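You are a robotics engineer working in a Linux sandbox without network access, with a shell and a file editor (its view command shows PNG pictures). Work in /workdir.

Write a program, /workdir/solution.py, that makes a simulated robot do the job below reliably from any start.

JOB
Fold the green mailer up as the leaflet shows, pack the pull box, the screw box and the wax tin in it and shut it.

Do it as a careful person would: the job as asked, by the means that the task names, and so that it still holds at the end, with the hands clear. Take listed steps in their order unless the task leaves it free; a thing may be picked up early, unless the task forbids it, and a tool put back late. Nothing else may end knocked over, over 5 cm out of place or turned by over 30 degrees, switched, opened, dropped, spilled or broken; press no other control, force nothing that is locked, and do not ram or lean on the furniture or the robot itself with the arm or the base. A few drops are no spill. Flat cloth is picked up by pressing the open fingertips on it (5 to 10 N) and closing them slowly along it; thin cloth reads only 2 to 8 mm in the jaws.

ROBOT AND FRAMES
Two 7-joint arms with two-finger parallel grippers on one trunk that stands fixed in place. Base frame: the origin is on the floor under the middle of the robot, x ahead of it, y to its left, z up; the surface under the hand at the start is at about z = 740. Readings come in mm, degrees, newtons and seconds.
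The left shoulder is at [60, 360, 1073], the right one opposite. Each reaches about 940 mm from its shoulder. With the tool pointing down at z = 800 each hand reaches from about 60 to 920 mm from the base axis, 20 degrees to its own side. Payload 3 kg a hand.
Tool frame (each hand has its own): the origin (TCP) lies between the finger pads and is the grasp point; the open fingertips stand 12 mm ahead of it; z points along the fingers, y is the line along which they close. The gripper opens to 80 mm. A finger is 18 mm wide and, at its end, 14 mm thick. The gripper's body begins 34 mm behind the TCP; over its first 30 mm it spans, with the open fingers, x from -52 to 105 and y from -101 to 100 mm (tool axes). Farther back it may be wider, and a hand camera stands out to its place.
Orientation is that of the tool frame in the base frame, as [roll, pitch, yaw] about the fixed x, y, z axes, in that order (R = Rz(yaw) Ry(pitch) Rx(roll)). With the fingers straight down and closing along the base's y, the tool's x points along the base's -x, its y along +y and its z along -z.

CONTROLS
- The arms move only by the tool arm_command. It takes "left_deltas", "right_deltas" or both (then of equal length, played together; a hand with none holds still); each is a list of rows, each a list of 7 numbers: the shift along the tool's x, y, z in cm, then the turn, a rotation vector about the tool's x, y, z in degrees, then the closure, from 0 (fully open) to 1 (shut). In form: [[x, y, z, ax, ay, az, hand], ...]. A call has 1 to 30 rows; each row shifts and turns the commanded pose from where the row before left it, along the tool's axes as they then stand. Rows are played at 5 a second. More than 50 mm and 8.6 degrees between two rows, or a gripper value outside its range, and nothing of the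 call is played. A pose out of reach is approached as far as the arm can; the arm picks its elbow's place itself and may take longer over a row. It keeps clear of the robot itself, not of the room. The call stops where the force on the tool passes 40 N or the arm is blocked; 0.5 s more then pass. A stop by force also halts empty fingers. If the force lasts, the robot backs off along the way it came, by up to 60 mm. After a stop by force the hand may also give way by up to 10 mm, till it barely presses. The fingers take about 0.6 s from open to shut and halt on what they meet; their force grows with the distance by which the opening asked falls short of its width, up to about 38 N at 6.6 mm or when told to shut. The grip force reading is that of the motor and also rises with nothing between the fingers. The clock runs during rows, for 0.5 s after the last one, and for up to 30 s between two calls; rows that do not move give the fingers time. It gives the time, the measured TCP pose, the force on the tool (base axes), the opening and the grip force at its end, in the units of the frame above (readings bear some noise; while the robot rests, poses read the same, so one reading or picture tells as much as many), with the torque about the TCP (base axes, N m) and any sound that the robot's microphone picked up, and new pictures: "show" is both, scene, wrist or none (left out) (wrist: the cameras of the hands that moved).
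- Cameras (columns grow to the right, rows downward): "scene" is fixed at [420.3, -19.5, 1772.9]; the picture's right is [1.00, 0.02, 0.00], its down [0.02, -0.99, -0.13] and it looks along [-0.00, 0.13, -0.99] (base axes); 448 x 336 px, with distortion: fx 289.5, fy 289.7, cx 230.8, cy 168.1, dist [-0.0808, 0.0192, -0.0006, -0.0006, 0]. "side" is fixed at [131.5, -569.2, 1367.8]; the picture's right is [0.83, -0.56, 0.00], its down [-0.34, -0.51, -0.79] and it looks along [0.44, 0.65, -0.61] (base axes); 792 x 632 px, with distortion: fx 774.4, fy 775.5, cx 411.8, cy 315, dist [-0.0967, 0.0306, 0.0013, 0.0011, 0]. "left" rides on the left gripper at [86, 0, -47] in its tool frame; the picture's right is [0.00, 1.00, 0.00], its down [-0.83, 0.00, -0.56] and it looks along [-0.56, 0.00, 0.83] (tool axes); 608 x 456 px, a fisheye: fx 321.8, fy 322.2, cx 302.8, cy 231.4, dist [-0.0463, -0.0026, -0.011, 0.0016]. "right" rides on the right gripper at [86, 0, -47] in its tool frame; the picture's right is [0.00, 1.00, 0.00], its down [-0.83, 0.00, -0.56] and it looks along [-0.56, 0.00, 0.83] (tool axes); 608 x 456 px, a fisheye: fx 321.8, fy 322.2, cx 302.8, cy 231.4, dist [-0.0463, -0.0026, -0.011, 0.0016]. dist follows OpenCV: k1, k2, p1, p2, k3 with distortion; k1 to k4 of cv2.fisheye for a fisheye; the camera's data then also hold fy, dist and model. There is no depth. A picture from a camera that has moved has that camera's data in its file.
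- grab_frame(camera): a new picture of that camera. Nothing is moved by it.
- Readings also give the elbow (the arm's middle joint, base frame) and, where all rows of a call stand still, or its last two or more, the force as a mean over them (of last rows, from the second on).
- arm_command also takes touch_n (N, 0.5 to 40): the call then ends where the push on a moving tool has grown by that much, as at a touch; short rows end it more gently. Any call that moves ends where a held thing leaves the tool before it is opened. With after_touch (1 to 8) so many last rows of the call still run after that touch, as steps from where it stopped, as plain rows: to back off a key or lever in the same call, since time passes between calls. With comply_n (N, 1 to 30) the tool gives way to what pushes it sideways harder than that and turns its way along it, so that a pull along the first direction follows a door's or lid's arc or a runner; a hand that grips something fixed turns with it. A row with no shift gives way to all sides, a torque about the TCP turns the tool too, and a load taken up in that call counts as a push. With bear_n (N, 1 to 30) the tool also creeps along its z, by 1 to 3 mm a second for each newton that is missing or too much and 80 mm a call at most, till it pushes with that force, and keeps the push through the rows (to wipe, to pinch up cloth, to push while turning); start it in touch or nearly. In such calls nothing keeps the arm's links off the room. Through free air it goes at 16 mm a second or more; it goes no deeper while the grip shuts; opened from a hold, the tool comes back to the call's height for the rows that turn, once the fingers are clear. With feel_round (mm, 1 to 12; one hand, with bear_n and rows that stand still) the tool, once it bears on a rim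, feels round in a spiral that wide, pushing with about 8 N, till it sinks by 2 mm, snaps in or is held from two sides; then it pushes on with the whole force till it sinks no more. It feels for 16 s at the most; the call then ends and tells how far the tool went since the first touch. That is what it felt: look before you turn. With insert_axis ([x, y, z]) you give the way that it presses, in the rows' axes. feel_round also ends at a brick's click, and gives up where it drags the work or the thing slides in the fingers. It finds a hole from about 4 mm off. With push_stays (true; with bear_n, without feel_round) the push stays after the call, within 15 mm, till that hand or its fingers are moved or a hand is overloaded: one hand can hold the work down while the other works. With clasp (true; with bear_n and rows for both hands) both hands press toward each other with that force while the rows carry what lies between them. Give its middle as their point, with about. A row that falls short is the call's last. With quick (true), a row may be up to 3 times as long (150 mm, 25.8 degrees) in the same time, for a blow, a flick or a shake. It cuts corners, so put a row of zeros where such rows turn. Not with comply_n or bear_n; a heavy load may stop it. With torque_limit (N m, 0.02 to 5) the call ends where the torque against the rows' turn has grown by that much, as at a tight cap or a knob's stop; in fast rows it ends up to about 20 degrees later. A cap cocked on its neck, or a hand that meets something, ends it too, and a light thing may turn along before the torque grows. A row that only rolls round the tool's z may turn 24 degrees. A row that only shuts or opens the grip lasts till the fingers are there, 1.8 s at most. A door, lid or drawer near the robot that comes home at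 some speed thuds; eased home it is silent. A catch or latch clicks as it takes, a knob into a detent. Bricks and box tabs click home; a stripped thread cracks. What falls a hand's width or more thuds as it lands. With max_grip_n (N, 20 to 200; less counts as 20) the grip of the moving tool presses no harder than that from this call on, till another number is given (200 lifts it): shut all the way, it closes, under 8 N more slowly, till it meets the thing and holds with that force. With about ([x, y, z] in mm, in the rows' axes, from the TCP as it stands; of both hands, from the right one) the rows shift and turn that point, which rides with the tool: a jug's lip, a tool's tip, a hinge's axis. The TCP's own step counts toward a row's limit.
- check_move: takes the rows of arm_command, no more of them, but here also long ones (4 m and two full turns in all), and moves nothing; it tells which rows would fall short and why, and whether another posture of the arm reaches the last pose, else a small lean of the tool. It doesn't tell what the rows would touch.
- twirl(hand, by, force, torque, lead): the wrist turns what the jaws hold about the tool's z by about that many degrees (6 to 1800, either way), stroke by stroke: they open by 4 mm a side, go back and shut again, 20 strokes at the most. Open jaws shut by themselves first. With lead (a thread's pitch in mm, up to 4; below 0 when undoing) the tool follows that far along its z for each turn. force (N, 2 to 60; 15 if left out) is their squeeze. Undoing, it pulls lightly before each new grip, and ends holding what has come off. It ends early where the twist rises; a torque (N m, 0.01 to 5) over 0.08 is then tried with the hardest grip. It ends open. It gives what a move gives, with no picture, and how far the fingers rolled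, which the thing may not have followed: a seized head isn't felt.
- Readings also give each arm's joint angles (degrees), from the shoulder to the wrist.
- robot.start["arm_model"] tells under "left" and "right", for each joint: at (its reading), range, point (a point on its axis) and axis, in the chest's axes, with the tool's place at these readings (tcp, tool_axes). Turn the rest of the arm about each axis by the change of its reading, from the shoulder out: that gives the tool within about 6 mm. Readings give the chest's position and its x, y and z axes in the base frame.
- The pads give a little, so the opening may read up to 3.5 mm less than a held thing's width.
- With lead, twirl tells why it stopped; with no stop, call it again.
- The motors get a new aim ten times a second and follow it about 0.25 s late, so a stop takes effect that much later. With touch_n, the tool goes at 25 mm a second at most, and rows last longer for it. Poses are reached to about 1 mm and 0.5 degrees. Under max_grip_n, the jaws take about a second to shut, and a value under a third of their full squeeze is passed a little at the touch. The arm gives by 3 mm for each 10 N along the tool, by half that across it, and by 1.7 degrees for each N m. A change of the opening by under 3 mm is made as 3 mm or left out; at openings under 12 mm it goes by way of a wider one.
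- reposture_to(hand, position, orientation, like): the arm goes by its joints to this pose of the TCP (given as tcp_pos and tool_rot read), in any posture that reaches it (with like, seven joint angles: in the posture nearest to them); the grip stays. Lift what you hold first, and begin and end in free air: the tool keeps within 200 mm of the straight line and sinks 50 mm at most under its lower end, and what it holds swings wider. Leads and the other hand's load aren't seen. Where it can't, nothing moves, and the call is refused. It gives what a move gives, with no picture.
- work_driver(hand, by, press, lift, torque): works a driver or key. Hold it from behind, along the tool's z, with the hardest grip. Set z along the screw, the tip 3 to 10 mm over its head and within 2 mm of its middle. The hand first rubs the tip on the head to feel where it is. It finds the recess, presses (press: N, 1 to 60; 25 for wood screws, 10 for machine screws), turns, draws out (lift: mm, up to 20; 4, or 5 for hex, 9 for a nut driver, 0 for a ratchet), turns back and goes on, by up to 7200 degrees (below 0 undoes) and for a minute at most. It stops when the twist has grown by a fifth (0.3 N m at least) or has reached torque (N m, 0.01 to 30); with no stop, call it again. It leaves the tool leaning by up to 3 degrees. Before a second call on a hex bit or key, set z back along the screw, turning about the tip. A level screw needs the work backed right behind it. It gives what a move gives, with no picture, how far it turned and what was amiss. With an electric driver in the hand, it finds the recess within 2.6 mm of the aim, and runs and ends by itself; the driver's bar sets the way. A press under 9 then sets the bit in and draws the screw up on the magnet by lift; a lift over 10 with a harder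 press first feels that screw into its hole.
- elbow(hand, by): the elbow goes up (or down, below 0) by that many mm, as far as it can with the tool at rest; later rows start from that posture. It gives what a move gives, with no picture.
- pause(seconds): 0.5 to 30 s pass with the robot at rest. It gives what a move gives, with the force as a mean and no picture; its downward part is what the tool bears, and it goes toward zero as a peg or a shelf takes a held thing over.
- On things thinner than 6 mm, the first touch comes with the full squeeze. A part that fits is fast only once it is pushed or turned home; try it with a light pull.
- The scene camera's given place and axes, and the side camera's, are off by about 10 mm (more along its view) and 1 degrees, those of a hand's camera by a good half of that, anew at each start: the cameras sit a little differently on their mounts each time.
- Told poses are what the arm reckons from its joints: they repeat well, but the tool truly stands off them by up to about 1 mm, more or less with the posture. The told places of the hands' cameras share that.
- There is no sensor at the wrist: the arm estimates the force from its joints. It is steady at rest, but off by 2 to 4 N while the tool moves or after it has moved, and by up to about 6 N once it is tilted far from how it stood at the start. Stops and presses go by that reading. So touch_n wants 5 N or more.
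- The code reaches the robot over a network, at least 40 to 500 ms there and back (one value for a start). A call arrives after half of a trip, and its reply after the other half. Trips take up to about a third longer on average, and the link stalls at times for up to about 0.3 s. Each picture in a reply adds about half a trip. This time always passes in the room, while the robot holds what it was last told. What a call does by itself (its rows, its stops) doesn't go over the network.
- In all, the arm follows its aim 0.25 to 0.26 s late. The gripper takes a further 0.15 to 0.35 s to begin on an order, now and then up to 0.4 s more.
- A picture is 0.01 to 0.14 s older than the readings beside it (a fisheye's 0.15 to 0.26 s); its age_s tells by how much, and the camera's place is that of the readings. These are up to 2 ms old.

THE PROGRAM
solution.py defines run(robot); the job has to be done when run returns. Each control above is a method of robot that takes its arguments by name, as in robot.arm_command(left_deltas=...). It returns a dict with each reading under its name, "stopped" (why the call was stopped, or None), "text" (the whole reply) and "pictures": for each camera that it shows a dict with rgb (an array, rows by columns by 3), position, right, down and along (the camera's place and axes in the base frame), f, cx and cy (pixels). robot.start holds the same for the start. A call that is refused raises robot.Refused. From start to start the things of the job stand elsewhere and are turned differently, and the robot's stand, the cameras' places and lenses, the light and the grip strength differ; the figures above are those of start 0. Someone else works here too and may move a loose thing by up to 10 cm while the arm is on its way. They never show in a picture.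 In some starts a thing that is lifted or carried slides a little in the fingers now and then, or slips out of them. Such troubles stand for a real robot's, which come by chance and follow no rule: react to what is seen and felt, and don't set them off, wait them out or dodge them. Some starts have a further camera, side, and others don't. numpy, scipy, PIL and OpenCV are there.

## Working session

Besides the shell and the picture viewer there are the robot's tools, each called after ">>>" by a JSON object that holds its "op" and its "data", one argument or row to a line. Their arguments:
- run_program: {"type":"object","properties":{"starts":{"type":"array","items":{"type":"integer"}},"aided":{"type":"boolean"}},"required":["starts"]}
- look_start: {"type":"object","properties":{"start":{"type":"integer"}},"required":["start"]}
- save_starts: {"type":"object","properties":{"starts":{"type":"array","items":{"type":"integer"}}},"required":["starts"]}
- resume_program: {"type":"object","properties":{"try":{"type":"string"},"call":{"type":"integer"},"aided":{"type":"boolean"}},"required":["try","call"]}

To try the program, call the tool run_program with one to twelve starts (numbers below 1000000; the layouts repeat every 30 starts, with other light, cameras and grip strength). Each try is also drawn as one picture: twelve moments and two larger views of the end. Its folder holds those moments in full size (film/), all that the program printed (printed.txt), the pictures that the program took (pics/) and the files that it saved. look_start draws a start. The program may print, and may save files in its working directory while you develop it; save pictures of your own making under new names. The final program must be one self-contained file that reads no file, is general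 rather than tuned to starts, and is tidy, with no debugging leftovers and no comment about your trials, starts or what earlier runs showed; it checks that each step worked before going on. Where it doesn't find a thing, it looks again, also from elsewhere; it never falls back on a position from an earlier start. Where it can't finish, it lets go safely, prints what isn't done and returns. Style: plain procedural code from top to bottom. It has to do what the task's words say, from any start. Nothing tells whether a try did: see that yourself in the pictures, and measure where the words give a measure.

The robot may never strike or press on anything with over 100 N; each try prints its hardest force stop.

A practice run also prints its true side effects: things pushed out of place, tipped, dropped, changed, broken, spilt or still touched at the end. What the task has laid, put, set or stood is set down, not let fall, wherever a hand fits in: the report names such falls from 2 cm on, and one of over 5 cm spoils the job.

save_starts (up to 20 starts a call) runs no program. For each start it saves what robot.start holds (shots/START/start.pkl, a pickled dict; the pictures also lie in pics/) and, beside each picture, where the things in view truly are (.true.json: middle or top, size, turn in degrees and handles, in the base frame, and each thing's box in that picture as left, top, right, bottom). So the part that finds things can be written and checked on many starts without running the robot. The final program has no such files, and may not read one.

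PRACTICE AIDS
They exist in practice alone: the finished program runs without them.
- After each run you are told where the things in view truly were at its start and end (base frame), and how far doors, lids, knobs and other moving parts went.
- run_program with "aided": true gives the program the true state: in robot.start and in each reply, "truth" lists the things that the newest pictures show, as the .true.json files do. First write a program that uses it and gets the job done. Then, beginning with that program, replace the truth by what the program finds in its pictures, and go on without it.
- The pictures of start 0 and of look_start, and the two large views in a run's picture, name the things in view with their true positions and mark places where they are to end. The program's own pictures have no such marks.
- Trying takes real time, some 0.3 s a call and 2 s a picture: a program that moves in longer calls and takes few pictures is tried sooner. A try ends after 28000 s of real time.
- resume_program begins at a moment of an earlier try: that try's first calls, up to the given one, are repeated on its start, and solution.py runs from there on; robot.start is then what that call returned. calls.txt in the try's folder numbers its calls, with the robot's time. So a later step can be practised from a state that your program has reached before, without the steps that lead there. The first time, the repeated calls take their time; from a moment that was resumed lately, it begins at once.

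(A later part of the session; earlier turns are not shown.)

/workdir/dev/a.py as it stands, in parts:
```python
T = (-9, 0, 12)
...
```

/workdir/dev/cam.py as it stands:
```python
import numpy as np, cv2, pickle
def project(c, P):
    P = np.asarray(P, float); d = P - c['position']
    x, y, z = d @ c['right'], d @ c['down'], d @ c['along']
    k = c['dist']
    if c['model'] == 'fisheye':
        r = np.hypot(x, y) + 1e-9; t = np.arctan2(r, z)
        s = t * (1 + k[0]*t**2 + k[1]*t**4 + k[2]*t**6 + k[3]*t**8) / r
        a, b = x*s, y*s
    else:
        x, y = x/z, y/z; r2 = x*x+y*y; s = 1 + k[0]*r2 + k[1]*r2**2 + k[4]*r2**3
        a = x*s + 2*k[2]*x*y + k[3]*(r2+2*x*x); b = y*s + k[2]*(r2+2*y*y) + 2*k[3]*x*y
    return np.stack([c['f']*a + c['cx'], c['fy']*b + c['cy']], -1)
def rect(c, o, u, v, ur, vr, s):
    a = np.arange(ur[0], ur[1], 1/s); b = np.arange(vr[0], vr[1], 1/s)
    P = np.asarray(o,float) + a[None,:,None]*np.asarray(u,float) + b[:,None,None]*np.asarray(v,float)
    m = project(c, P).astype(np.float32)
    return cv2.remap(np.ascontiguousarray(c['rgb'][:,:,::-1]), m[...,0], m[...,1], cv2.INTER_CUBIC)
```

```bash
cd /workdir; head -32 runs/040_start2/printed.txt; python -c "
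import pickle,cv2
p,t=pickle.load(open('runs/040_start2/packed.pkl','rb')); cv2.imwrite('view/c.png',cv2.resize(p['rgb'][:,:,::-1],None,fx=1.5,fy=1.5))"
```

```text
  ready left [ 0.4 -0.7  0.1] [92.7, -82.3, -80.5, 140.6, -77.8, 89.8, -41.8] [156.1, 666.9, 1129.0]
picked e [ 0.3 -0.6  0.1] w 46.3 32.7 Fo [-0.5  1.2 -0.7] ([412.0, 1.0, 741.0], -90.0, 0) 
up e [-0.2 -0.1  0. ] w 46.3 32.9 Fo [ 0.4  0.7 -1.1] ([412.0, 1.0, 741.0], -90.0, 0) 
   jt left [93.1, -79.8, -91.1, 141.8, -84.6, 81.3, -41.8] [159.0, 665.9, 1126.9]
low e [ 0.5 -0.6  0.2] w 46.3 32.9 Fo [-0.7  0.  -1. ] ([411.0, -3.0, 741.0], -90.0, 0) 
open e [ 0.5 -0.5  0.2] w 54.5 0.1 Fo [-0.7  0.1 -1. ] ([411.0, -3.0, 741.0], -90.0, 0) 
    [('green mailer', [411.0, -3.0, 741.0], -90.0, 0), ('pull box', [423.0, 2.0, 756.0], -90.0, 0), ('screw box', [386.0, -279.0, 748.0], -98.0, 0), ('wax tin', [480.0, -307.0, 749.0], -96.0, 0)]
low e [ 1.  -0.5  0.2] w 48.4 0.1 Fo [ 0.6 -1.1  0.5] ([411.0, -3.0, 741.0], -90.0, 0) 
pushed e [ 1.1 -0.1  0.2] w 48.4 0.0 Fo [ 1.  -1.3  0.4] ([414.0, -2.0, 741.0], -90.0, 0) 
    [('green mailer', [414.0, -2.0, 741.0], -90.0, 0), ('pull box', [445.0, 1.0, 756.0], -90.0, 0), ('screw box', [386.0, -279.0, 748.0], -98.0, 0), ('wax tin', [480.0, -307.0, 749.0], -96.0, 0)]
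  ready right [ 0.1  1.  -0.2] [-11.9, -27.4, 29.8, 165.1, 20.8, 41.1, 7.1] [-10.9, -303.1, 1387.0]
picked e [ 0.3  0.5 -0.1] w 55.2 33.5 Fo [-0.1  0.6 -0.8] ([414.0, -2.0, 741.0], -90.0, 0) 
up e [-1.1 -0.2  0. ] w 55.2 32.7 Fo [-0.4  1.5  0.1] ([414.0, -2.0, 741.0], -90.0, 0) 
   jt right [-22.9, -13.8, 43.0, 167.3, 22.6, 24.6, 6.4] [67.2, -302.0, 1393.9]
low e [-0.1  0.5  0.5] w 55.2 32.3 Fo [ 0.2  1.7 -1.2] ([414.0, -2.0, 741.0], -90.0, 0) 
open e [-0.1  0.4  0. ] w 61.0 0.1 Fo [ 0.3  1.7 -1.3] ([414.0, -2.0, 741.0], -90.0, 0) 
    [('green mailer', [414.0, -2.0, 741.0], -90.0, 0), ('pull box', [445.0, 1.0, 756.0], -90.0, 0), ('screw box', [394.0, -24.0, 751.0], -90.0, 0), ('wax tin', [480.0, -307.0, 749.0], -96.0, 0)]
  ready right [ 0.4  0.2 -0.8] [1.0, -8.8, 6.4, 150.7, 1.6, 38.0, 6.0] [92.9, -350.0, 1398.0]
picked e [-0.2 -0.5  0.1] w 47.0 32.4 Fo [ 0.4  0.3 -0.3] ([414.0, -2.0, 741.0], -90.0, 0) 
up e [-0.7  0.3  0. ] w 47.0 32.7 Fo [ 0.   0.1 -0.2] ([414.0, -2.0, 741.0], -90.0, 0) 
   jt right [0.3, 1.8, 6.9, 152.3, -0.5, 25.9, 7.5] [151.9, -349.8, 1386.0]
low e [-0.1 -0.9  0.2] w 47.0 33.3 Fo [ 0.1 -0.4 -0.7] ([414.0, -2.0, 741.0], -90.0, 0) 
open e [-0.1 -0.9  0.2] w 54.0 0.0 Fo [ 0.  -0.5 -0.7] ([414.0, -2.0, 741.0], -90.0, 0) 
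    [('green mailer', [414.0, -2.0, 741.0], -90.0, 0), ('pull box', [445.0, 2.0, 756.0], -90.0, 0), ('screw box', [394.0, -24.0, 751.0], -90.0, 0), ('wax tin', [391.0, 31.0, 752.0], -96.0, 0)]
  ready left [ 0.5 -0.5 -0.4] [10.5, -9.1, 0.1, 149.1, 0.3, 39.8, 10.2] [90.8, 354.2, 1398.1]
side e [0.5 0.3 2.7] w 9.2 33.1 Fo [ 1.3  0.6 -0.8] ([415.0, 1.0, 741.0], -90.0, 0) 
   jt left [-45.0, -67.5, 123.1, 145.2, 122.9, 15.9, -24.6] [-110.0, 93.0, 1152.0]
  ready right [ 0.1 -0.3  0. ] [42.2, -10.7, -32.0, 149.0, -8.8, 40.2, -72.8] [96.9, -386.1, 1395.9]
behind e [-0.4  0.   0.2] w 42.1 0.0 Fo [0.1 3.  5.1] ([414.0, 1.0, 741.0], -90.0, 0) 
touch e [-0.6  0.   0.6] w 42.0 0.1 Fo [0.1 3.1 5.5] ([414.0, 1.0, 741.0], -90.0, 0) 
a -30 e [-0.8  0.   0.8] w 42.0 0.1 Fo [-0.4  3.2  6.2] ([414.0, 1.0, 741.0], -90.0, 0) 
a 0 e [-0.7  0.   0.9] w 42.1 0.0 Fo [-0.5  3.5  6.4] ([414.0, 1.0, 741.0], -90.0, 0) 
```

View /workdir/view/c.png

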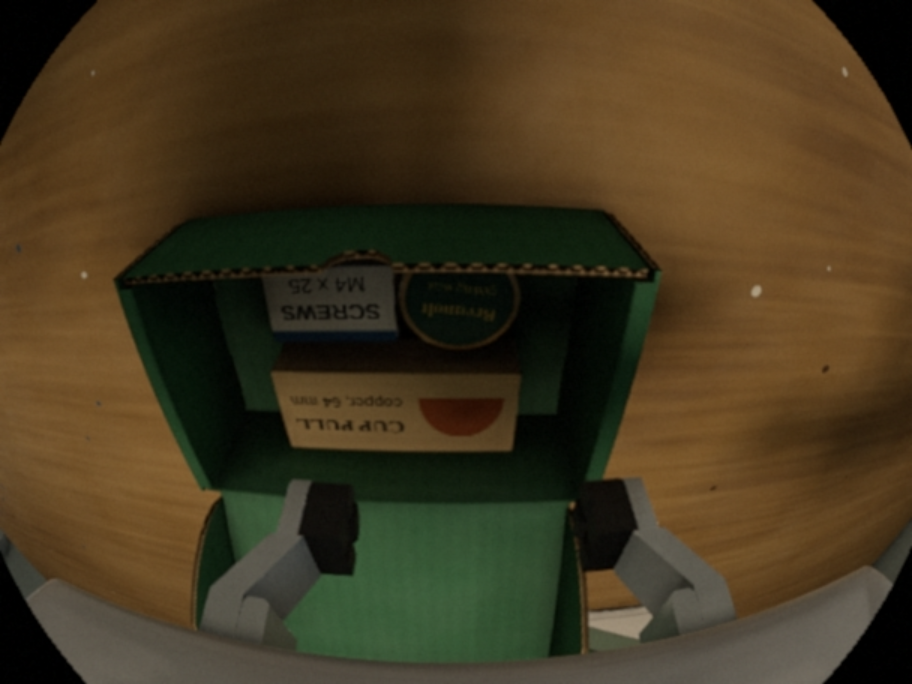

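```bash
cd /workdir; cat > /tmp/q.py <<'E'
import json,pickle,glob,numpy as np
for s in range(30):
    st=pickle.load(open(f'shots/{s}/start.pkl','rb')); T={}
    for f in glob.glob(f'shots/{s}/pics/*.true.json'):
        for t in json.load(open(f))['things']: T[t['name']]=t
    L=T.get('mailer leaflet',{})
    if s==0: print(L, [n for n in T if 'green' not in n])
    g=lambda n:(tuple(int(v) for v in T[n]['centre'][:2]),int(T[n]['yaw'])) if n in T else None
    print(s,np.int32(st['left_tcp_pos']),np.int32(st['right_tcp_pos']),g('mailer leaflet'),L.get('tilt'),g('green mailer'),g('pull box'),g('screw box'),g('wax tin'), [n for n in T if 'green' not in n and n not in('pull box','screw box','wax tin','mailer leaflet')])
E
python /tmp/q.py
cat > /tmp/q.py <<'E'
import sys; sys.path.insert(0,'dev')
from cam import *
ims=[]
for i in range(5):
    d=pickle.load(open(f'runs/003_start2/blank{i}.pkl','rb')); c=d[0] if isinstance(d,tuple) else d
    print(c['position'],c['along'])
E
python /tmp/q.py
```

```text
{} ['pull box', 'screw box', 'wax tin']
0 [ 482  222 1017] [ 631 -235 1044] None None ((371, 56), -104) ((474, 386), -145) ((386, -200), -69) ((499, -234), -90) []
1 [ 499  223 1014] [ 524 -242 1048] None None ((431, 91), -60) ((583, 342), 145) ((496, -276), -105) ((602, -302), -73) []
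2 [554 265 994] [ 630 -288 1052] ((824, 32), -97) 0 ((380, 88), -95) ((494, 335), -100) ((386, -291), -98) ((480, -307), -96) []
3 [ 518  187 1079] [ 538 -219 1034] None None ((380, 25), -63) ((516, 303), 109) ((409, -283), -119) ((553, -294), -89) []
4 [ 611  260 1061] [ 627 -281 1026] ((825, 48), -91) 0 ((406, 10), -68) ((518, 380), 152) ((431, -293), -62) ((542, -294), -64) []
5 [ 642  258 1006] [ 585 -239  981] None None ((530, 63), -91) ((690, 393), 155) ((587, -278), -101) ((677, -294), -102) []
6 [ 609  112 1064] [ 612 -307 1034] ((879, -81), -74) 0 ((381, 13), -62) ((520, 282), 177) ((458, -366), -109) ((548, -325), -118) []
7 [446 290 988] [ 572 -205  995] None None ((447, 100), -78) ((538, 493), 164) ((440, -199), -87) ((578, -189), -92) []
8 [ 610  135 1049] [ 464 -235 1076] ((833, -72), -92) 0 ((382, -23), -127) ((504, 282), -158) ((437, -303), -70) ((553, -327), -75) []
9 [ 600  262 1011] [ 614 -241 1074] ((820, -5), -93) 0 ((381, 79), -118) ((496, 419), -63) ((425, -209), -102) ((503, -251), -99) []
10 [ 540  208 1050] [ 531 -211  977] None None ((401, 71), -73) ((488, 305), -92) ((379, -254), -94) ((527, -278), -89) []
11 [ 482   50 1033] [ 399 -335  991] None None ((469, -113), -105) ((550, 231), -53) ((434, -423), -94) ((542, -395), -104) []
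12 [ 547  269 1004] [ 468 -222 1075] ((830, 168), -93) 0 ((399, 92), -86) ((524, 343), -174) ((439, -258), -104) ((547, -245), -64) []
13 [ 518  124 1064] [ 568 -351 1038] None None ((383, -53), -120) ((515, 230), 38) ((454, -373), -109) ((529, -337), -79) []
14 [ 508  226 1075] [ 638 -245 1061] None None ((614, -21), -53) ((714, 364), -85) ((625, -254), -103) ((741, -304), -94) []
15 [ 564  258 1031] [ 612 -243  974] None None ((433, 64), 179) ((490, 308), -169) ((407, -323), -111) ((493, -275), -98) []
16 [ 585  295 1066] [ 529 -149 1026] ((856, 153), -85) 0 ((370, 44), -70) ((499, 385), 75) ((388, -209), -108) ((503, -242), -63) []
17 [ 653  218 1056] [ 545 -242  983] None None ((420, 69), -115) ((446, 342), 125) ((388, -276), -113) ((549, -277), -59) []
18 [ 478   78 1004] [ 533 -358 1045] None None ((487, -60), -120) ((536, 219), 54) ((462, -362), -108) ((537, -336), -61) []
19 [ 496  196 1066] [ 548 -178 1009] None None ((399, 36), -62) ((549, 331), -115) ((492, -219), -74) ((578, -242), -76) []
20 [ 612  254 1029] [ 467 -225 1069] None None ((454, 64), -88) ((593, 388), -99) ((516, -310), -80) ((627, -297), -83) []
21 [ 493  266 1073] [ 653 -132 1042] None None ((453, 147), -58) ((617, 445), -144) ((492, -188), -61) ((616, -192), -64) []
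22 [ 650   -5 1078] [ 462 -480 1000] ((864, -18), -108) 0 ((372, -127), -82) ((573, 185), 116) ((465, -359), -121) ((590, -409), -86) []
23 [ 440  329 1000] [ 592 -135 1037] None None ((401, 143), -124) ((463, 473), 74) ((408, -155), -56) ((493, -192), -94) []
24 [598 159 982] [ 580 -290  986] None None ((440, 9), -126) ((587, 313), 147) ((487, -327), -101) ((628, -272), -83) []
25 [ 531   13 1056] [ 471 -498 1068] ((851, -13), -102) 0 ((421, -119), -57) ((504, 175), -177) ((429, -419), -97) ((496, -374), -107) []
26 [ 409   34 1079] [ 465 -484  992] None None ((382, -146), -125) ((461, 260), -4) ((406, -407), -91) ((522, -408), -72) []
27 [ 596  250 1067] [ 559 -231  978] None None ((489, 20), -83) ((583, 362), 29) ((514, -279), -102) ((613, -270), -86) []
28 [ 549  310 1032] [ 522 -121  976] None None ((512, 138), -60) ((578, 398), 44) ((492, -209), -60) ((645, -240), -106) []
29 [ 407   50 1068] [ 426 -437 1024] None None ((427, -127), -77) ((527, 225), 112) ((464, -397), -86) ((531, -396), -80) []
[ 440.3   79.6 1101. ] [ 7.0e-04  4.1e-03 -1.0e+00]
[380.2 217.9 929.5] [ 0.004   0.0017 -1.    ]
[380.7  87.3 930.7] [ 0.0037 -0.0023 -1.    ]
[380.  -40.9 930.1] [ 0.0033 -0.0013 -1.    ]
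[561.2  70.5 929.4] [ 0.0032 -0.0027 -1.    ]
```

```bash
cd /workdir; cat > /tmp/q.py <<'E'
import sys,json,glob; sys.path.insert(0,'dev')
from cam import *
for f in glob.glob('shots/2/pics/*.true.json'):
    for t in json.load(open(f))['things']:
        if 'leaflet' in t['name']: print(t)
a=np.radians(-5); U=[np.cos(a),np.sin(a),0]; V=[-np.sin(a),np.cos(a),0]
ims=[]
for i,(ur,vr) in ((1,((-135,135),(60,230))),(4,((100,300),(-20,150)))):
    d=pickle.load(open(f'runs/003_start2/blank{i}.pkl','rb')); c=d[0] if isinstance(d,tuple) else d
    im=rect(c,[380,88,743],U,V,ur,vr,4); im=np.clip(im*1.6,0,255).astype(np.uint8)
    for u in range(ur[0]//10*10+10,ur[1],10):
        for v in range(vr[0]//10*10+10,vr[1],10):
            cv2.circle(im,((u-ur[0])*4,(v-vr[0])*4),1,(255,255,255),-1)
        if u%20==0: cv2.putText(im,str(u),((u-ur[0])*4-10,12),0,.4,(0,255,255))
    for v in range(vr[0]//20*20+20,vr[1],20): cv2.putText(im,str(v),(0,(v-vr[0])*4+4),0,.4,(0,255,255))
    ims.append(im)
cv2.imwrite('view/c.png',np.hstack(ims))
E
python /tmp/q.py
```

```text
{'name': 'mailer leaflet', 'centre': [824.0, 32.0, 873.0], 'size': [420.0, 193.0, 265.0], 'yaw': -97.0, 'tilt': 0, 'foot_top_z': [740.0, 1005.0], 'box': [473, 62, 723, 345]}
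{'name': 'mailer leaflet', 'centre': [824.0, 32.0, 873.0], 'size': [420.0, 193.0, 265.0], 'yaw': -97.0, 'tilt': 0, 'foot_top_z': [740.0, 1005.0], 'box': [166, -9, 322, 110]}
{'name': 'mailer leaflet', 'centre': [824.0, 32.0, 873.0], 'size': [420.0, 193.0, 265.0], 'yaw': -97.0, 'tilt': 0, 'foot_top_z': [740.0, 1005.0], 'box': [356, 174, 618, 443]}
{'name': 'mailer leaflet', 'centre': [824.0, 32.0, 873.0], 'size': [420.0, 193.0, 265.0], 'yaw': -97.0, 'tilt': 0, 'foot_top_z': [740.0, 1005.0], 'box': [-14, 242, 295, 482]}
```

View /workdir/view/c.png

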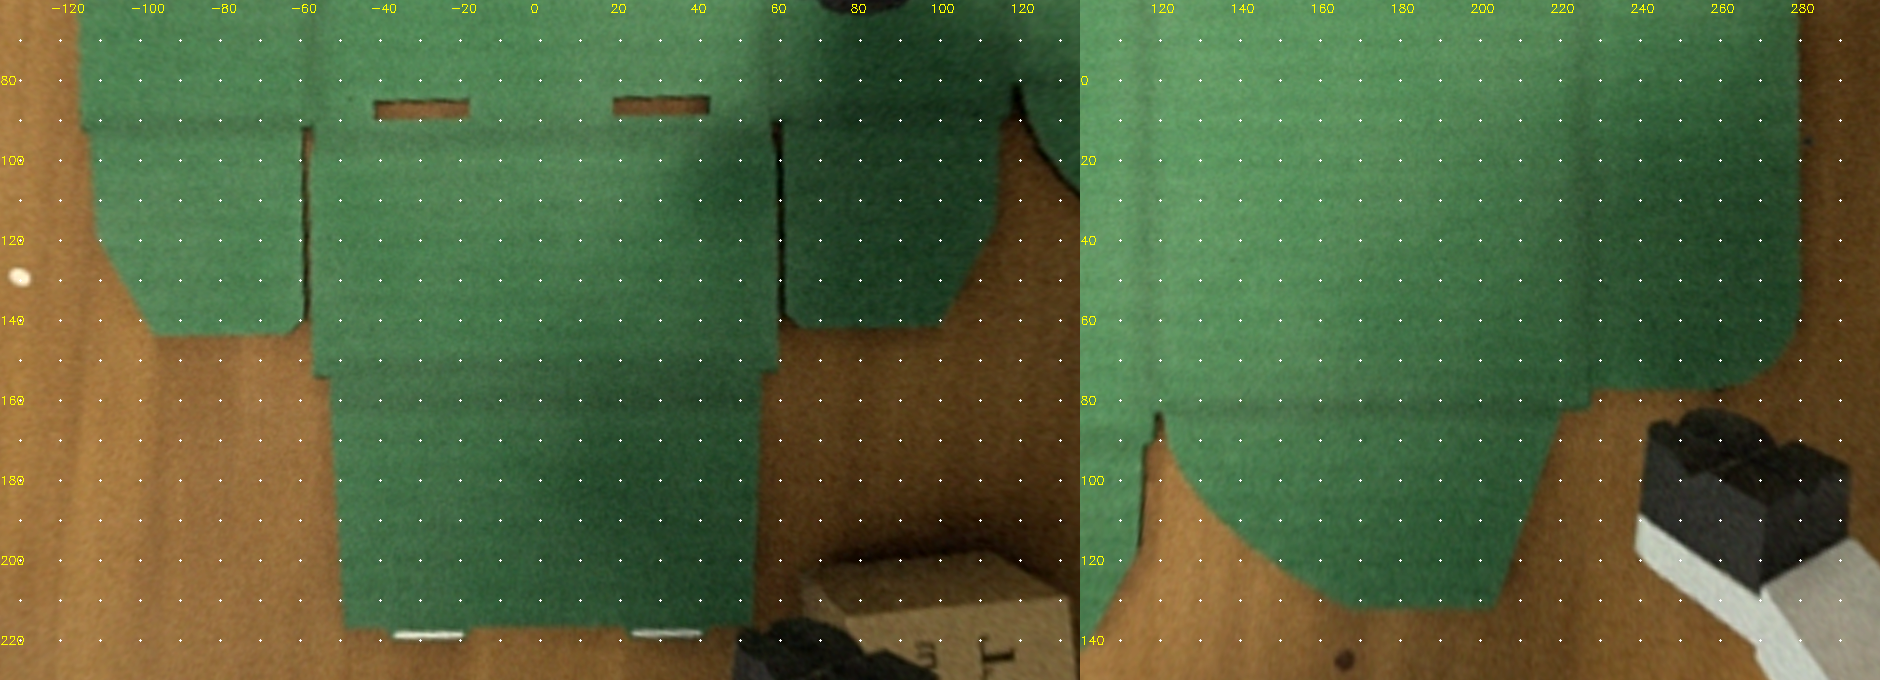

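```bash
cd /workdir; cat > /tmp/q.py <<'E'
import sys,json,glob; sys.path.insert(0,'dev')
from cam import *
ims=[]
for s in range(30):
    st=pickle.load(open(f'shots/{s}/start.pkl','rb')); T={}
    for f in glob.glob(f'shots/{s}/pics/*.true.json'):
        for t in json.load(open(f))['things']: T[t['name']]=t
    out=''
    for h in ('left','right'):
        c=st['pictures'][h]; L=np.log(cv2.GaussianBlur(c['rgb'].astype(np.float32),(0,0),1)+4)
        a=L[...,1]-L[...,0]; b=L[...,1]-L[...,2]
        w=(a<-.1)&(b>.3); g=(a>.25)&(b>.1)
        a0,b0=np.median(a[w]),np.median(b[w])
        out+=f' | w {a0:.2f} {b0:.2f} sd {a[w].std():.2f} {b[w].std():.2f} L {np.median(c["rgb"][w][:,1]):.0f}'
        if g.sum()>500: out+=f' g {np.median(a[g])-a0:.2f} {np.median(b[g])-b0:.2f}'
        out+=f' grey {np.median(a[440:450,250:350])-a0:.2f} {np.median(b[440:450,250:350])-b0:.2f}'
        if s in (2,5,9,14,21,22) and h=='left':
            ims.append(np.vstack([c['rgb'][:,:,::-1],cv2.applyColorMap(np.uint8(np.clip((a-a0+.2)*200,0,255)),cv2.COLORMAP_TURBO),cv2.applyColorMap(np.uint8(np.clip((b-b0+1)*170,0,255)),cv2.COLORMAP_TURBO)]))
    print(s,out)
cv2.imwrite('view/c.png',cv2.resize(np.hstack(ims),None,fx=.5,fy=.5,interpolation=cv2.INTER_AREA))
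E
python /tmp/q.py
```

```text
0  | w -0.28 0.50 sd 0.04 0.06 L 70 g 0.71 -0.20 grey 0.25 -0.46 | w -0.33 0.54 sd 0.03 0.06 L 78 g 0.72 -0.21 grey 0.34 -0.50
1  | w -0.28 0.51 sd 0.04 0.08 L 93 g 0.68 -0.19 grey 0.31 -0.42 | w -0.33 0.55 sd 0.03 0.05 L 93 g 0.66 -0.20 grey 0.28 -0.51
2  | w -0.31 0.63 sd 0.04 0.07 L 60 g 0.74 -0.23 grey 0.35 -0.54 | w -0.33 0.64 sd 0.03 0.07 L 72 g 0.71 -0.21 grey 0.21 -0.44
3  | w -0.25 0.42 sd 0.04 0.05 L 70 g 0.73 -0.21 grey 0.26 -0.46 | w -0.26 0.50 sd 0.03 0.06 L 74 g 0.72 -0.22 grey 0.33 -0.49
4  | w -0.31 0.65 sd 0.04 0.07 L 52 g 0.74 -0.24 grey 0.36 -0.56 | w -0.32 0.63 sd 0.03 0.07 L 66 g 0.74 -0.23 grey 0.34 -0.52
5  | w -0.29 0.61 sd 0.04 0.06 L 67 g 0.70 -0.21 grey 0.27 -0.49 | w -0.29 0.60 sd 0.03 0.06 L 94 g 0.69 -0.22 grey 0.33 -0.50
6  | w -0.28 0.53 sd 0.03 0.07 L 60 g 0.76 -0.19 grey 0.26 -0.47 | w -0.29 0.55 sd 0.02 0.05 L 62 g 0.75 -0.20 grey 0.34 -0.51
7  | w -0.26 0.48 sd 0.03 0.06 L 115 g 0.64 -0.17 grey 0.21 -0.39 | w -0.24 0.49 sd 0.02 0.05 L 99 g 0.63 -0.19 grey 0.28 -0.43
8  | w -0.31 0.68 sd 0.03 0.07 L 62 g 0.70 -0.22 grey 0.25 -0.52 | w -0.33 0.68 sd 0.03 0.07 L 86 g 0.69 -0.21 grey 0.24 -0.49
9  | w -0.23 0.52 sd 0.03 0.06 L 93 g 0.68 -0.20 grey 0.33 -0.48 | w -0.25 0.53 sd 0.02 0.06 L 76 g 0.69 -0.22 grey 0.33 -0.50
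10  | w -0.25 0.55 sd 0.03 0.07 L 75 g 0.71 -0.20 grey 0.24 -0.46 | w -0.29 0.55 sd 0.02 0.05 L 81 g 0.69 -0.21 grey 0.31 -0.47
11  | w -0.32 0.53 sd 0.04 0.06 L 65 g 0.74 -0.20 grey 0.50 -0.29 | w -0.31 0.53 sd 0.04 0.06 L 71 g 0.73 -0.20 grey 0.32 -0.48
12  | w -0.25 0.48 sd 0.04 0.05 L 79 g 0.69 -0.20 grey 0.25 -0.45 | w -0.26 0.52 sd 0.03 0.06 L 66 g 0.70 -0.23 grey 0.33 -0.49
13  | w -0.23 0.55 sd 0.03 0.05 L 50 g 0.81 -0.22 grey 0.27 -0.50 | w -0.28 0.60 sd 0.02 0.06 L 50 g 0.80 -0.24 grey 0.36 -0.53
14  | w -0.29 0.51 sd 0.05 0.07 L 70 g 0.71 -0.16 grey 0.40 -0.32 | w -0.30 0.55 sd 0.03 0.05 L 86 g 0.71 -0.20 grey 0.33 -0.49
15  | w -0.25 0.58 sd 0.04 0.07 L 79 g 0.64 -0.20 grey 0.23 -0.46 | w -0.27 0.60 sd 0.02 0.06 L 85 g 0.63 -0.20 grey 0.30 -0.47
16  | w -0.25 0.51 sd 0.03 0.07 L 60 g 0.73 -0.23 grey 0.25 -0.47 | w -0.28 0.51 sd 0.02 0.05 L 82 g 0.70 -0.22 grey 0.32 -0.48
17  | w -0.27 0.57 sd 0.02 0.06 L 61 g 0.71 -0.21 grey 0.36 -0.55 | w -0.33 0.63 sd 0.03 0.06 L 75 g 0.71 -0.22 grey 0.32 -0.50
18  | w -0.26 0.54 sd 0.04 0.05 L 75 g 0.74 -0.19 grey 0.26 -0.50 | w -0.27 0.58 sd 0.02 0.05 L 65 g 0.74 -0.22 grey 0.33 -0.51
19  | w -0.26 0.52 sd 0.03 0.06 L 72 g 0.73 -0.18 grey 0.26 -0.46 | w -0.23 0.50 sd 0.02 0.05 L 76 g 0.72 -0.20 grey 0.33 -0.49
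20  | w -0.29 0.58 sd 0.03 0.06 L 76 g 0.72 -0.20 grey 0.27 -0.51 | w -0.26 0.57 sd 0.03 0.05 L 74 g 0.72 -0.20 grey 0.32 -0.47
21  | w -0.19 0.51 sd 0.03 0.05 L 85 g 0.74 -0.19 grey 0.24 -0.44 | w -0.27 0.56 sd 0.03 0.06 L 55 g 0.75 -0.21 grey 0.33 -0.51
22  | w -0.29 0.50 sd 0.04 0.06 L 76 g 0.74 -0.18 grey 0.35 -0.49 | w -0.23 0.53 sd 0.03 0.06 L 72 g 0.74 -0.21 grey 0.33 -0.47
23  | w -0.27 0.54 sd 0.03 0.06 L 88 g 0.70 -0.19 grey 0.32 -0.48 | w -0.24 0.52 sd 0.02 0.05 L 74 g 0.70 -0.20 grey 0.33 -0.50
24  | w -0.32 0.57 sd 0.04 0.08 L 91 g 0.69 -0.20 grey 0.23 -0.44 | w -0.20 0.49 sd 0.02 0.04 L 73 g 0.69 -0.19 grey 0.30 -0.45
25  | w -0.28 0.57 sd 0.04 0.07 L 64 g 0.74 -0.20 grey 0.25 -0.48 | w -0.27 0.54 sd 0.02 0.05 L 82 g 0.71 -0.20 grey 0.33 -0.49
26  | w -0.24 0.56 sd 0.03 0.08 L 82 g 0.70 -0.19 grey 0.27 -0.41 | w -0.25 0.59 sd 0.02 0.06 L 79 g 0.69 -0.19 grey 0.30 -0.47
27  | w -0.24 0.53 sd 0.04 0.06 L 76 g 0.69 -0.20 grey 0.24 -0.45 | w -0.27 0.55 sd 0.02 0.04 L 82 g 0.69 -0.20 grey 0.30 -0.46
28  | w -0.30 0.57 sd 0.04 0.07 L 71 g 0.71 -0.21 grey 0.34 -0.51 | w -0.27 0.54 sd 0.02 0.05 L 80 g 0.70 -0.20 grey 0.23 -0.44
29  | w -0.32 0.58 sd 0.05 0.07 L 78 g 0.72 -0.18 grey 0.45 -0.32 | w -0.28 0.60 sd 0.03 0.06 L 72 g 0.73 -0.20 grey 0.33 -0.50
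```

View /workdir/view/c.png

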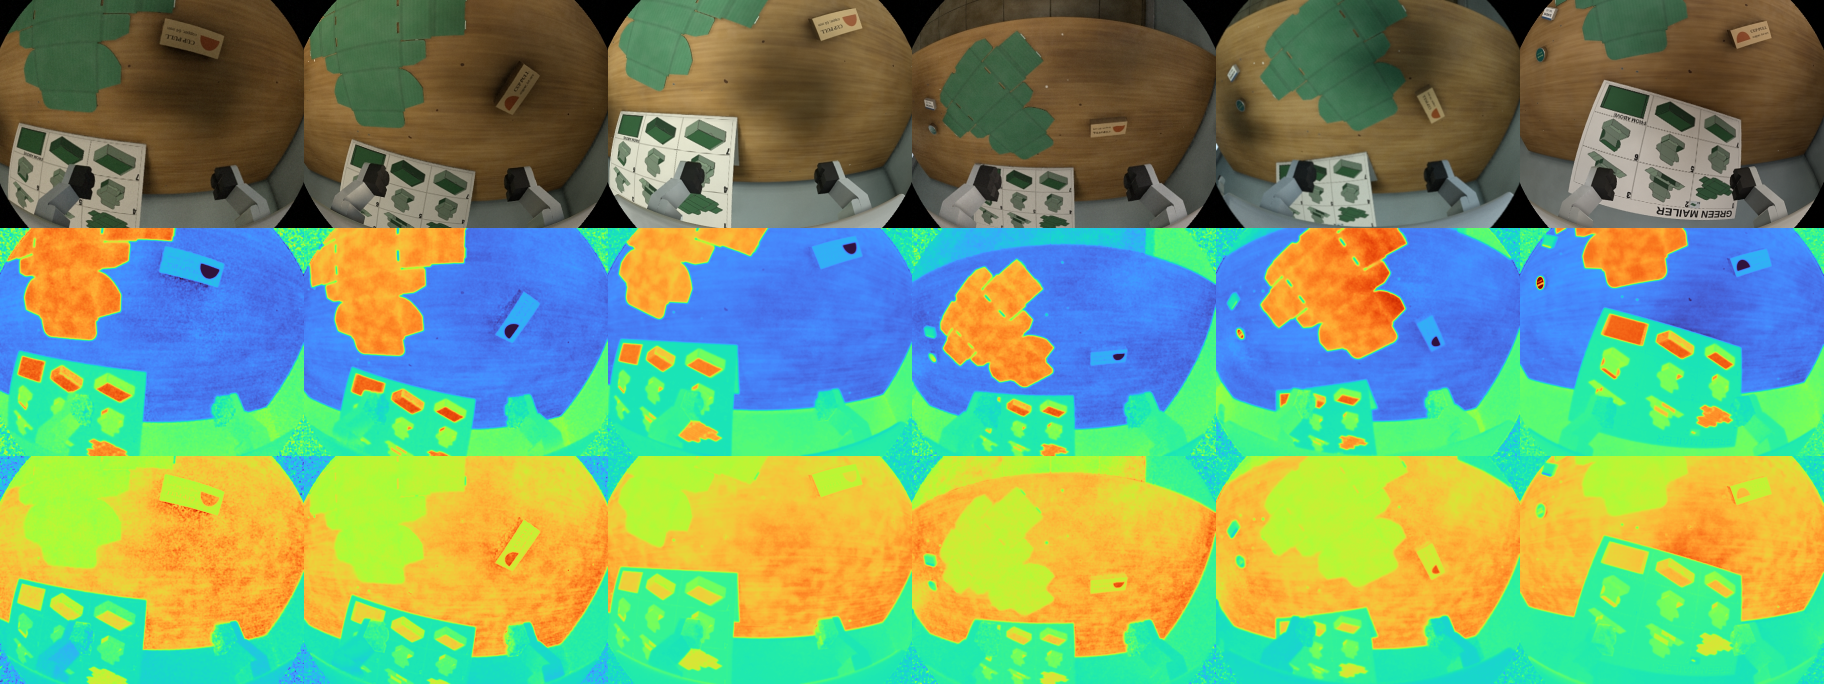

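```bash
cd /workdir; cat > /tmp/q.py <<'E'
import sys,json,glob; sys.path.insert(0,'dev')
from cam import *
rows={}
for s in range(30):
    st=pickle.load(open(f'shots/{s}/start.pkl','rb')); T={}
    for f in glob.glob(f'shots/{s}/pics/*.true.json'):
        for t in json.load(open(f))['things']: T[t['name']]=t
    for n,h in (('pull box','left'),('screw box','right'),('wax tin','right')):
        c=st['pictures'][h]; t=T[n]; P=np.array(t['centre'])+[0,0,t['size'][2]/2]; q=project(c,P)
        if not(130<q[0]<480 and 50<q[1]<290) or len(rows.get(n,[]))>=5: continue
        L=np.log(cv2.GaussianBlur(c['rgb'].astype(np.float32),(0,0),.7)+4)
        a=L[...,1]-L[...,0]; b=L[...,1]-L[...,2]
        w=(a<-.1)&(b>.3); a-=np.median(a[w]); b-=np.median(b[w])
        y=np.radians(t['yaw']); U=[np.cos(y),np.sin(y),0]; V=[np.sin(y),-np.cos(y),0]
        k=2.5 if n=='pull box' else 4; r=(175/k,100/k)
        f=lambda im:rect(dict(c,rgb=im),P,U,V,(-r[0],r[0]),(-r[1],r[1]),k)[:200,:350]
        rows.setdefault(n,[]).append(np.vstack([np.uint8(np.clip(f(c['rgb'])*1.4,0,255)),f(cv2.applyColorMap(np.uint8(np.clip((a+.4)*140,0,255)),cv2.COLORMAP_TURBO)[:,:,::-1])]))
        ab=f(np.dstack([b*0,b,a]).astype(np.float32))
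        pts={'pull box':[(0,-20),(33,0),(-33,0),(-20,19)],'screw box':[(0,15),(0,-15),(-25,-8),(0,0)],'wax tin':[(0,14),(0,-14),(23,0),(0,0)]}[n]
        print(n,s,[tuple(np.round(ab[int(100+v*k)-2:int(100+v*k)+3,int(175+u*k)-2:int(175+u*k)+3,:2].mean((0,1)),2).tolist()) for u,v in pts])
cv2.imwrite('view/c.png',np.vstack([np.hstack(v+[v[0]*0]*(5-len(v))) for v in rows.values()]))
E
python /tmp/q.py
```

```text
pull box 0 [(-0.029999999329447746, -0.009999999776482582), (0.07000000029802322, -0.11999999731779099), (-0.30000001192092896, 0.11999999731779099), (-0.33000001311302185, 0.03999999910593033)]
pull box 1 [(0.10000000149011612, -0.1599999964237213), (0.10999999940395355, -0.18000000715255737), (-0.38999998569488525, 0.27000001072883606), (0.09000000357627869, -0.1599999964237213)]
screw box 1 [(0.23999999463558197, -0.4300000071525574), (0.14000000059604645, -0.4300000071525574), (0.28999999165534973, -0.5099999904632568), (0.20999999344348907, -0.4399999976158142)]
wax tin 1 [(1.2699999809265137, -0.3100000023841858), (0.6399999856948853, -0.27000001072883606), (-0.029999999329447746, 0.07999999821186066), (0.4000000059604645, -0.09000000357627869)]
pull box 2 [(0.10999999940395355, -0.17000000178813934), (0.10999999940395355, -0.1899999976158142), (-0.3700000047683716, 0.10000000149011612), (0.12999999523162842, -0.20000000298023224)]
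pull box 3 [(0.09000000357627869, -0.12999999523162842), (0.05999999865889549, -0.12999999523162842), (-0.38999998569488525, 0.10999999940395355), (0.07000000029802322, -0.11999999731779099)]
wax tin 3 [(1.2699999809265137, -0.3799999952316284), (1.2899999618530273, -0.30000001192092896), (0.10999999940395355, -0.1599999964237213), (0.7900000214576721, -0.1599999964237213)]
pull box 5 [(0.09000000357627869, -0.15000000596046448), (0.09000000357627869, -0.1599999964237213), (-0.41999998688697815, 0.1599999964237213), (0.09000000357627869, -0.14000000059604645)]
screw box 5 [(0.23000000417232513, -0.4399999976158142), (0.07999999821186066, -0.23000000417232513), (0.3199999928474426, -0.5199999809265137), (0.23000000417232513, -0.4399999976158142)]
wax tin 5 [(1.5499999523162842, -0.33000001311302185), (1.159999966621399, -0.3700000047683716), (-0.0, 0.029999999329447746), (0.44999998807907104, -0.12999999523162842)]
wax tin 6 [(1.0299999713897705, -0.4000000059604645), (1.2400000095367432, -0.4399999976158142), (1.149999976158142, -0.4000000059604645), (0.4399999976158142, -0.20000000298023224)]
wax tin 7 [(1.0299999713897705, -0.3700000047683716), (1.350000023841858, -0.3499999940395355), (0.05000000074505806, -0.15000000596046448), (1.190000057220459, -0.3499999940395355)]
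screw box 8 [(-0.029999999329447746, 0.07999999821186066), (0.2199999988079071, -0.4399999976158142), (0.23999999463558197, -0.4699999988079071), (0.25, -0.49000000953674316)]
screw box 11 [(0.2199999988079071, -0.3799999952316284), (0.25999999046325684, -0.46000000834465027), (0.2199999988079071, -0.3799999952316284), (0.23999999463558197, -0.4300000071525574)]
screw box 12 [(0.23999999463558197, -0.46000000834465027), (0.41999998688697815, -0.7099999785423279), (0.07999999821186066, -0.20999999344348907), (0.25, -0.46000000834465027)]
```

View /workdir/view/c.png

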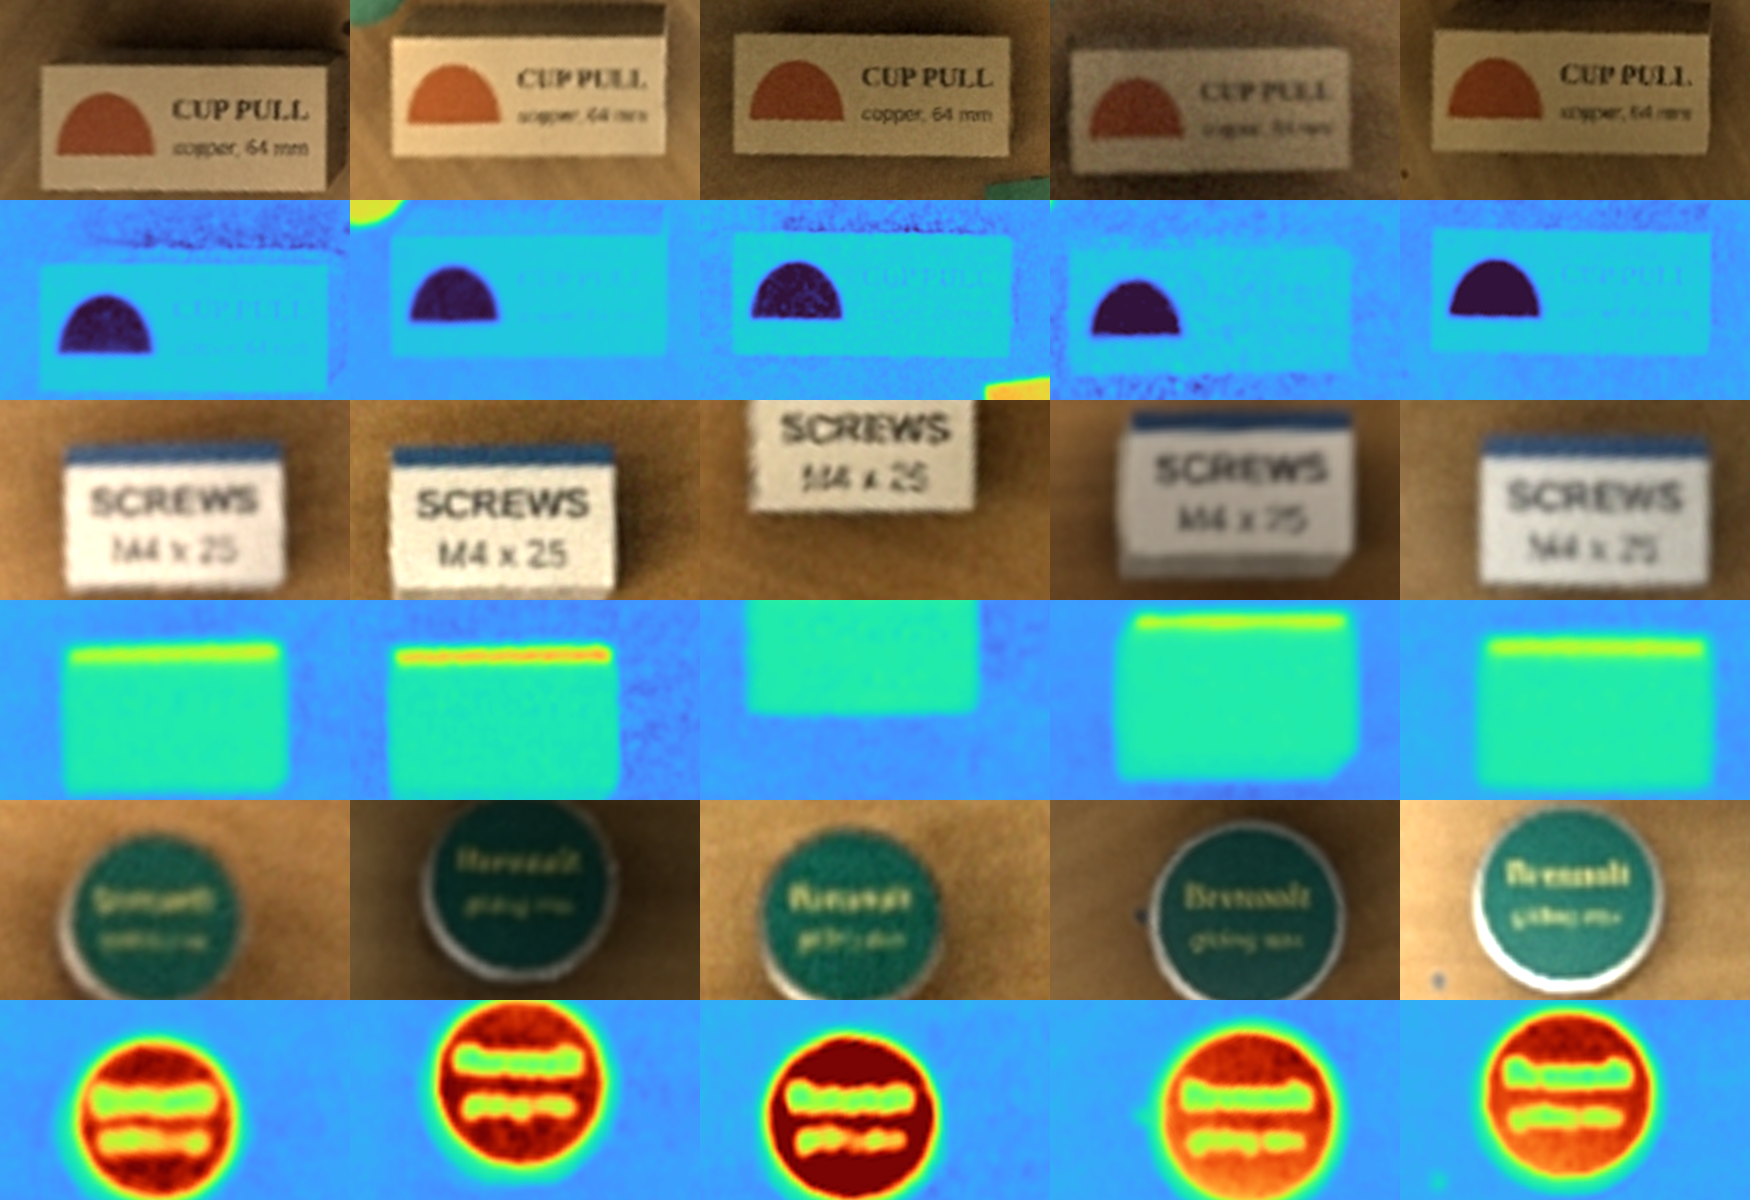

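```bash
cd /workdir; for r in 025 026 027 028 029 030 031 032 033 036 038; do echo "== $r $(head -1 runs/${r}_start2/calls.txt | cut -c1-60)"; sed -n '/^def run/,$p' runs/${r}_start2/solution.py | tail -n +2 | cut -c1-220; done; grep -l "^lift" runs/*/printed.txt
```

```text
== 025 1 0.2 s grab_frame
    init(robot); setbox(429, 2, 0); fold(FW=90, BW=80)
    V = -64; S['cmd']['right'] = (*S['cmd']['right'][:2], 1.)
    bgo('right', [-56.5 - 2, V, 1.5 + 54 - 1], RW(95, -1), step=3, astep=3); s3('hold', 'right')
    ears('left', 1)
    if 'Mock' not in str(robot): ang()
== 026 1 0.2 s grab_frame
    init(robot); setbox(422.5, 1.5, 0); fold(FW=90, BW=72, Lfe=90, Lbe=87)
    S['cmd']['right'] = (*S['cmd']['right'][:2], 1.)
    bplay({'right': [holdpose(-1, dz=1)]}, step=3, astep=3); s3('hold', 'right')
    raise_side('left', 'right', 1)
    roll_side('left', 'right', 1)
    if 'Mock' not in str(robot): ang()
== 027 1 0.2 s grab_frame
    init(robot); setbox(405, 0, 0); L = 'right'; sv = -1; V = -62; S['odd'] = 1
    S['cmd'][L] = (*S['cmd'][L][:2], 1.)
    def P(b, lag=0, dz=0):
        a = b - lag
        return np.array([56.5 - 113 * cosd(b) - 53 * cosd(a), V, 1.5 + 113 * sind(b) + 53 * sind(a) + dz]), RW(b - 1.4 * lag, sv), None
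    def F(tag): s1(tag, L)
    F('start')
    for b, lag in ((130, 4), (135, 7), (140, 10), (144, 10)):
        bplay({L: [P(b, lag)]}, step=5); F(b)
    bplay({L: [P(141, 10)]}, step=5); F('back'); wait(25); F('dwell')
    bplay({L: [P(b) for b in range(130, 84, -5)]}, step=15); F(85)
    for b in (80, 75, 70, 55): bplay({L: [P(b)]}, step=15); F(b)
    bplay({L: [P(b, max(0, b - 125) * .6) for b in range(60, 141, 5)]}, step=15); F(140)
    for b in (145, 150, 155): bplay({L: [P(b, 11)]}, step=5); F(b)
    bplay({L: [P(151, 11)]}, step=5); F('back'); wait(25); F('dwell')
    bplay({L: [P(b, max(0, b - 125) * .6) for b in range(140, 84, -5)]}, step=15); F(85)
    for b in (75, 55): bplay({L: [P(b)]}, step=15); F(b)
== 028 1 0.2 s grab_frame
    init(robot); setbox(429, 2, 0); fold(FW=90, BW=70)
    S['cmd']['right'] = (*S['cmd']['right'][:2], 1.)
    set_front('left', 'right', -1)
    if 'Mock' not in str(robot): ang()
== 029 1 0.2 s grab_frame
    init(robot); setbox(425, 0, 0); fold(FW=90, BW=70); S['r'] = 43
    S['cmd']['right'] = (*S['cmd']['right'][:2], 1.)
    bplay({'right': [holdpose(-1, dz=-2.5)]}, step=2, astep=3); s3('hold', 'right')
    ears('left', 1)
    raise_side('left', 'right', 1)
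    roll_side('left', 'right', 1)
    if 'Mock' not in str(robot): ang()
== 030 1 0.2 s grab_frame
    init(robot); setbox(424, 0, -.7); fold(FW=90, BW=90, Low=90, Lwt=90, Liw=90, Lfe=90, Lbe=90)
    R = RW(90, -1)
    bplay({'right': [([80, -50, 212], R, None), ([80, -50, 260], R, None), ([-50, -250, 260], R, None)]}); s3('R away', 'right'); ang()
    print([k for k in S['last']])
    RL = frame([0, .2, -1], [0, -1, 0])
    bplay({'left': [([-55, 120, 140], RW(90, 1), 1.)]})
    RL = RW(90, 1)
    p, Rc = np.array([-62., 20, 85]), RW(90, -1)
    bplay({'right': [(p + [0, -100, 100], Rc, 0.)], 'left': [([-55, 300, 200], RL, 1.)]}); bgo('right', p); snap('right', 'tab0')
    bgo('right', p + [0, -150, 100])
    RL = sidepose(1, 10, 90)
    bplay({'left': [([-5, 200, 150], RL, 1.), ([-5, 92, 100], RL, 1.), ([-5, 92, 82], RL, 1.)]})
    for z in (76, 73, 70, 68):
        r = bgo('left', [-5, 92, z], step=1.5); s1(z, 'left')
    print(r['text'][:1500] if 0 else '')
    bplay({'left': [([-5, 92, 100], RL, 1.), ([-5, 300, 200], RL, 1.)]}); ang()
    bgo('right', p); snap('right', 'tab1')
== 031 1 0.2 s grab_frame
    init(robot); setbox(424, 0, -.4); fold(FW=90, BW=90, Low=90, Lwt=90, Liw=90, Lfe=90, Lbe=90); S['r'] = 45
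    bplay({'right': [([-62, -50, 200], None, None), ([-62, -250, 200], None, None)]})
    take_front('left', 1)
    ears('right', -1)
    raise_side('right', 'left', -1)
    roll_side('right', 'left', -1, False)
    if 'Mock' not in str(robot): ang()
== 032 1 0.2 s grab_frame
    init(robot); setbox(424, 0, -.4); S['r'] = 45; S['quiet'] = ('Lfe', 'Lbe', 'Low', 'Lwt', 'Liw')
    S['cmd']['left'] = (*S['cmd']['left'][:2], 1.)
    roll_side('right', 'left', -1, False, True)
    if 'Mock' not in str(robot): ang()
== 033 1 0.2 s grab_frame
    init(robot); setbox(424, 0, -.4); S['r'] = 45; S['quiet'] = ('Lfe', 'Lbe', 'Low', 'Lwt', 'Liw')
    seat('right', -1, -6)
    if 'Mock' not in str(robot): ang()
== 036 1 0.2 s grab_frame
    init(robot); setbox(412, 2, 0); tray(); fold(Rwg=86); S['jt'] = 1
    jt('left'); jt('right'); ready('left')
    hold_front('right', -1); wing('left', 1); drop_front('right', -1)
    hold_side('left', 1); flap('right', -1)
== 038 1 0.2 s grab_frame
    init(robot); setbox(412, 1, 0); tray(); fold(Rwg=86, Lwg=88); S['jt'] = 1
    ready('right'); hold_side('left', 1); flap('right', -1); drop_side('left', 1)
    if 'Mock' not in str(robot): ang()
runs/024_start2/printed.txt
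```

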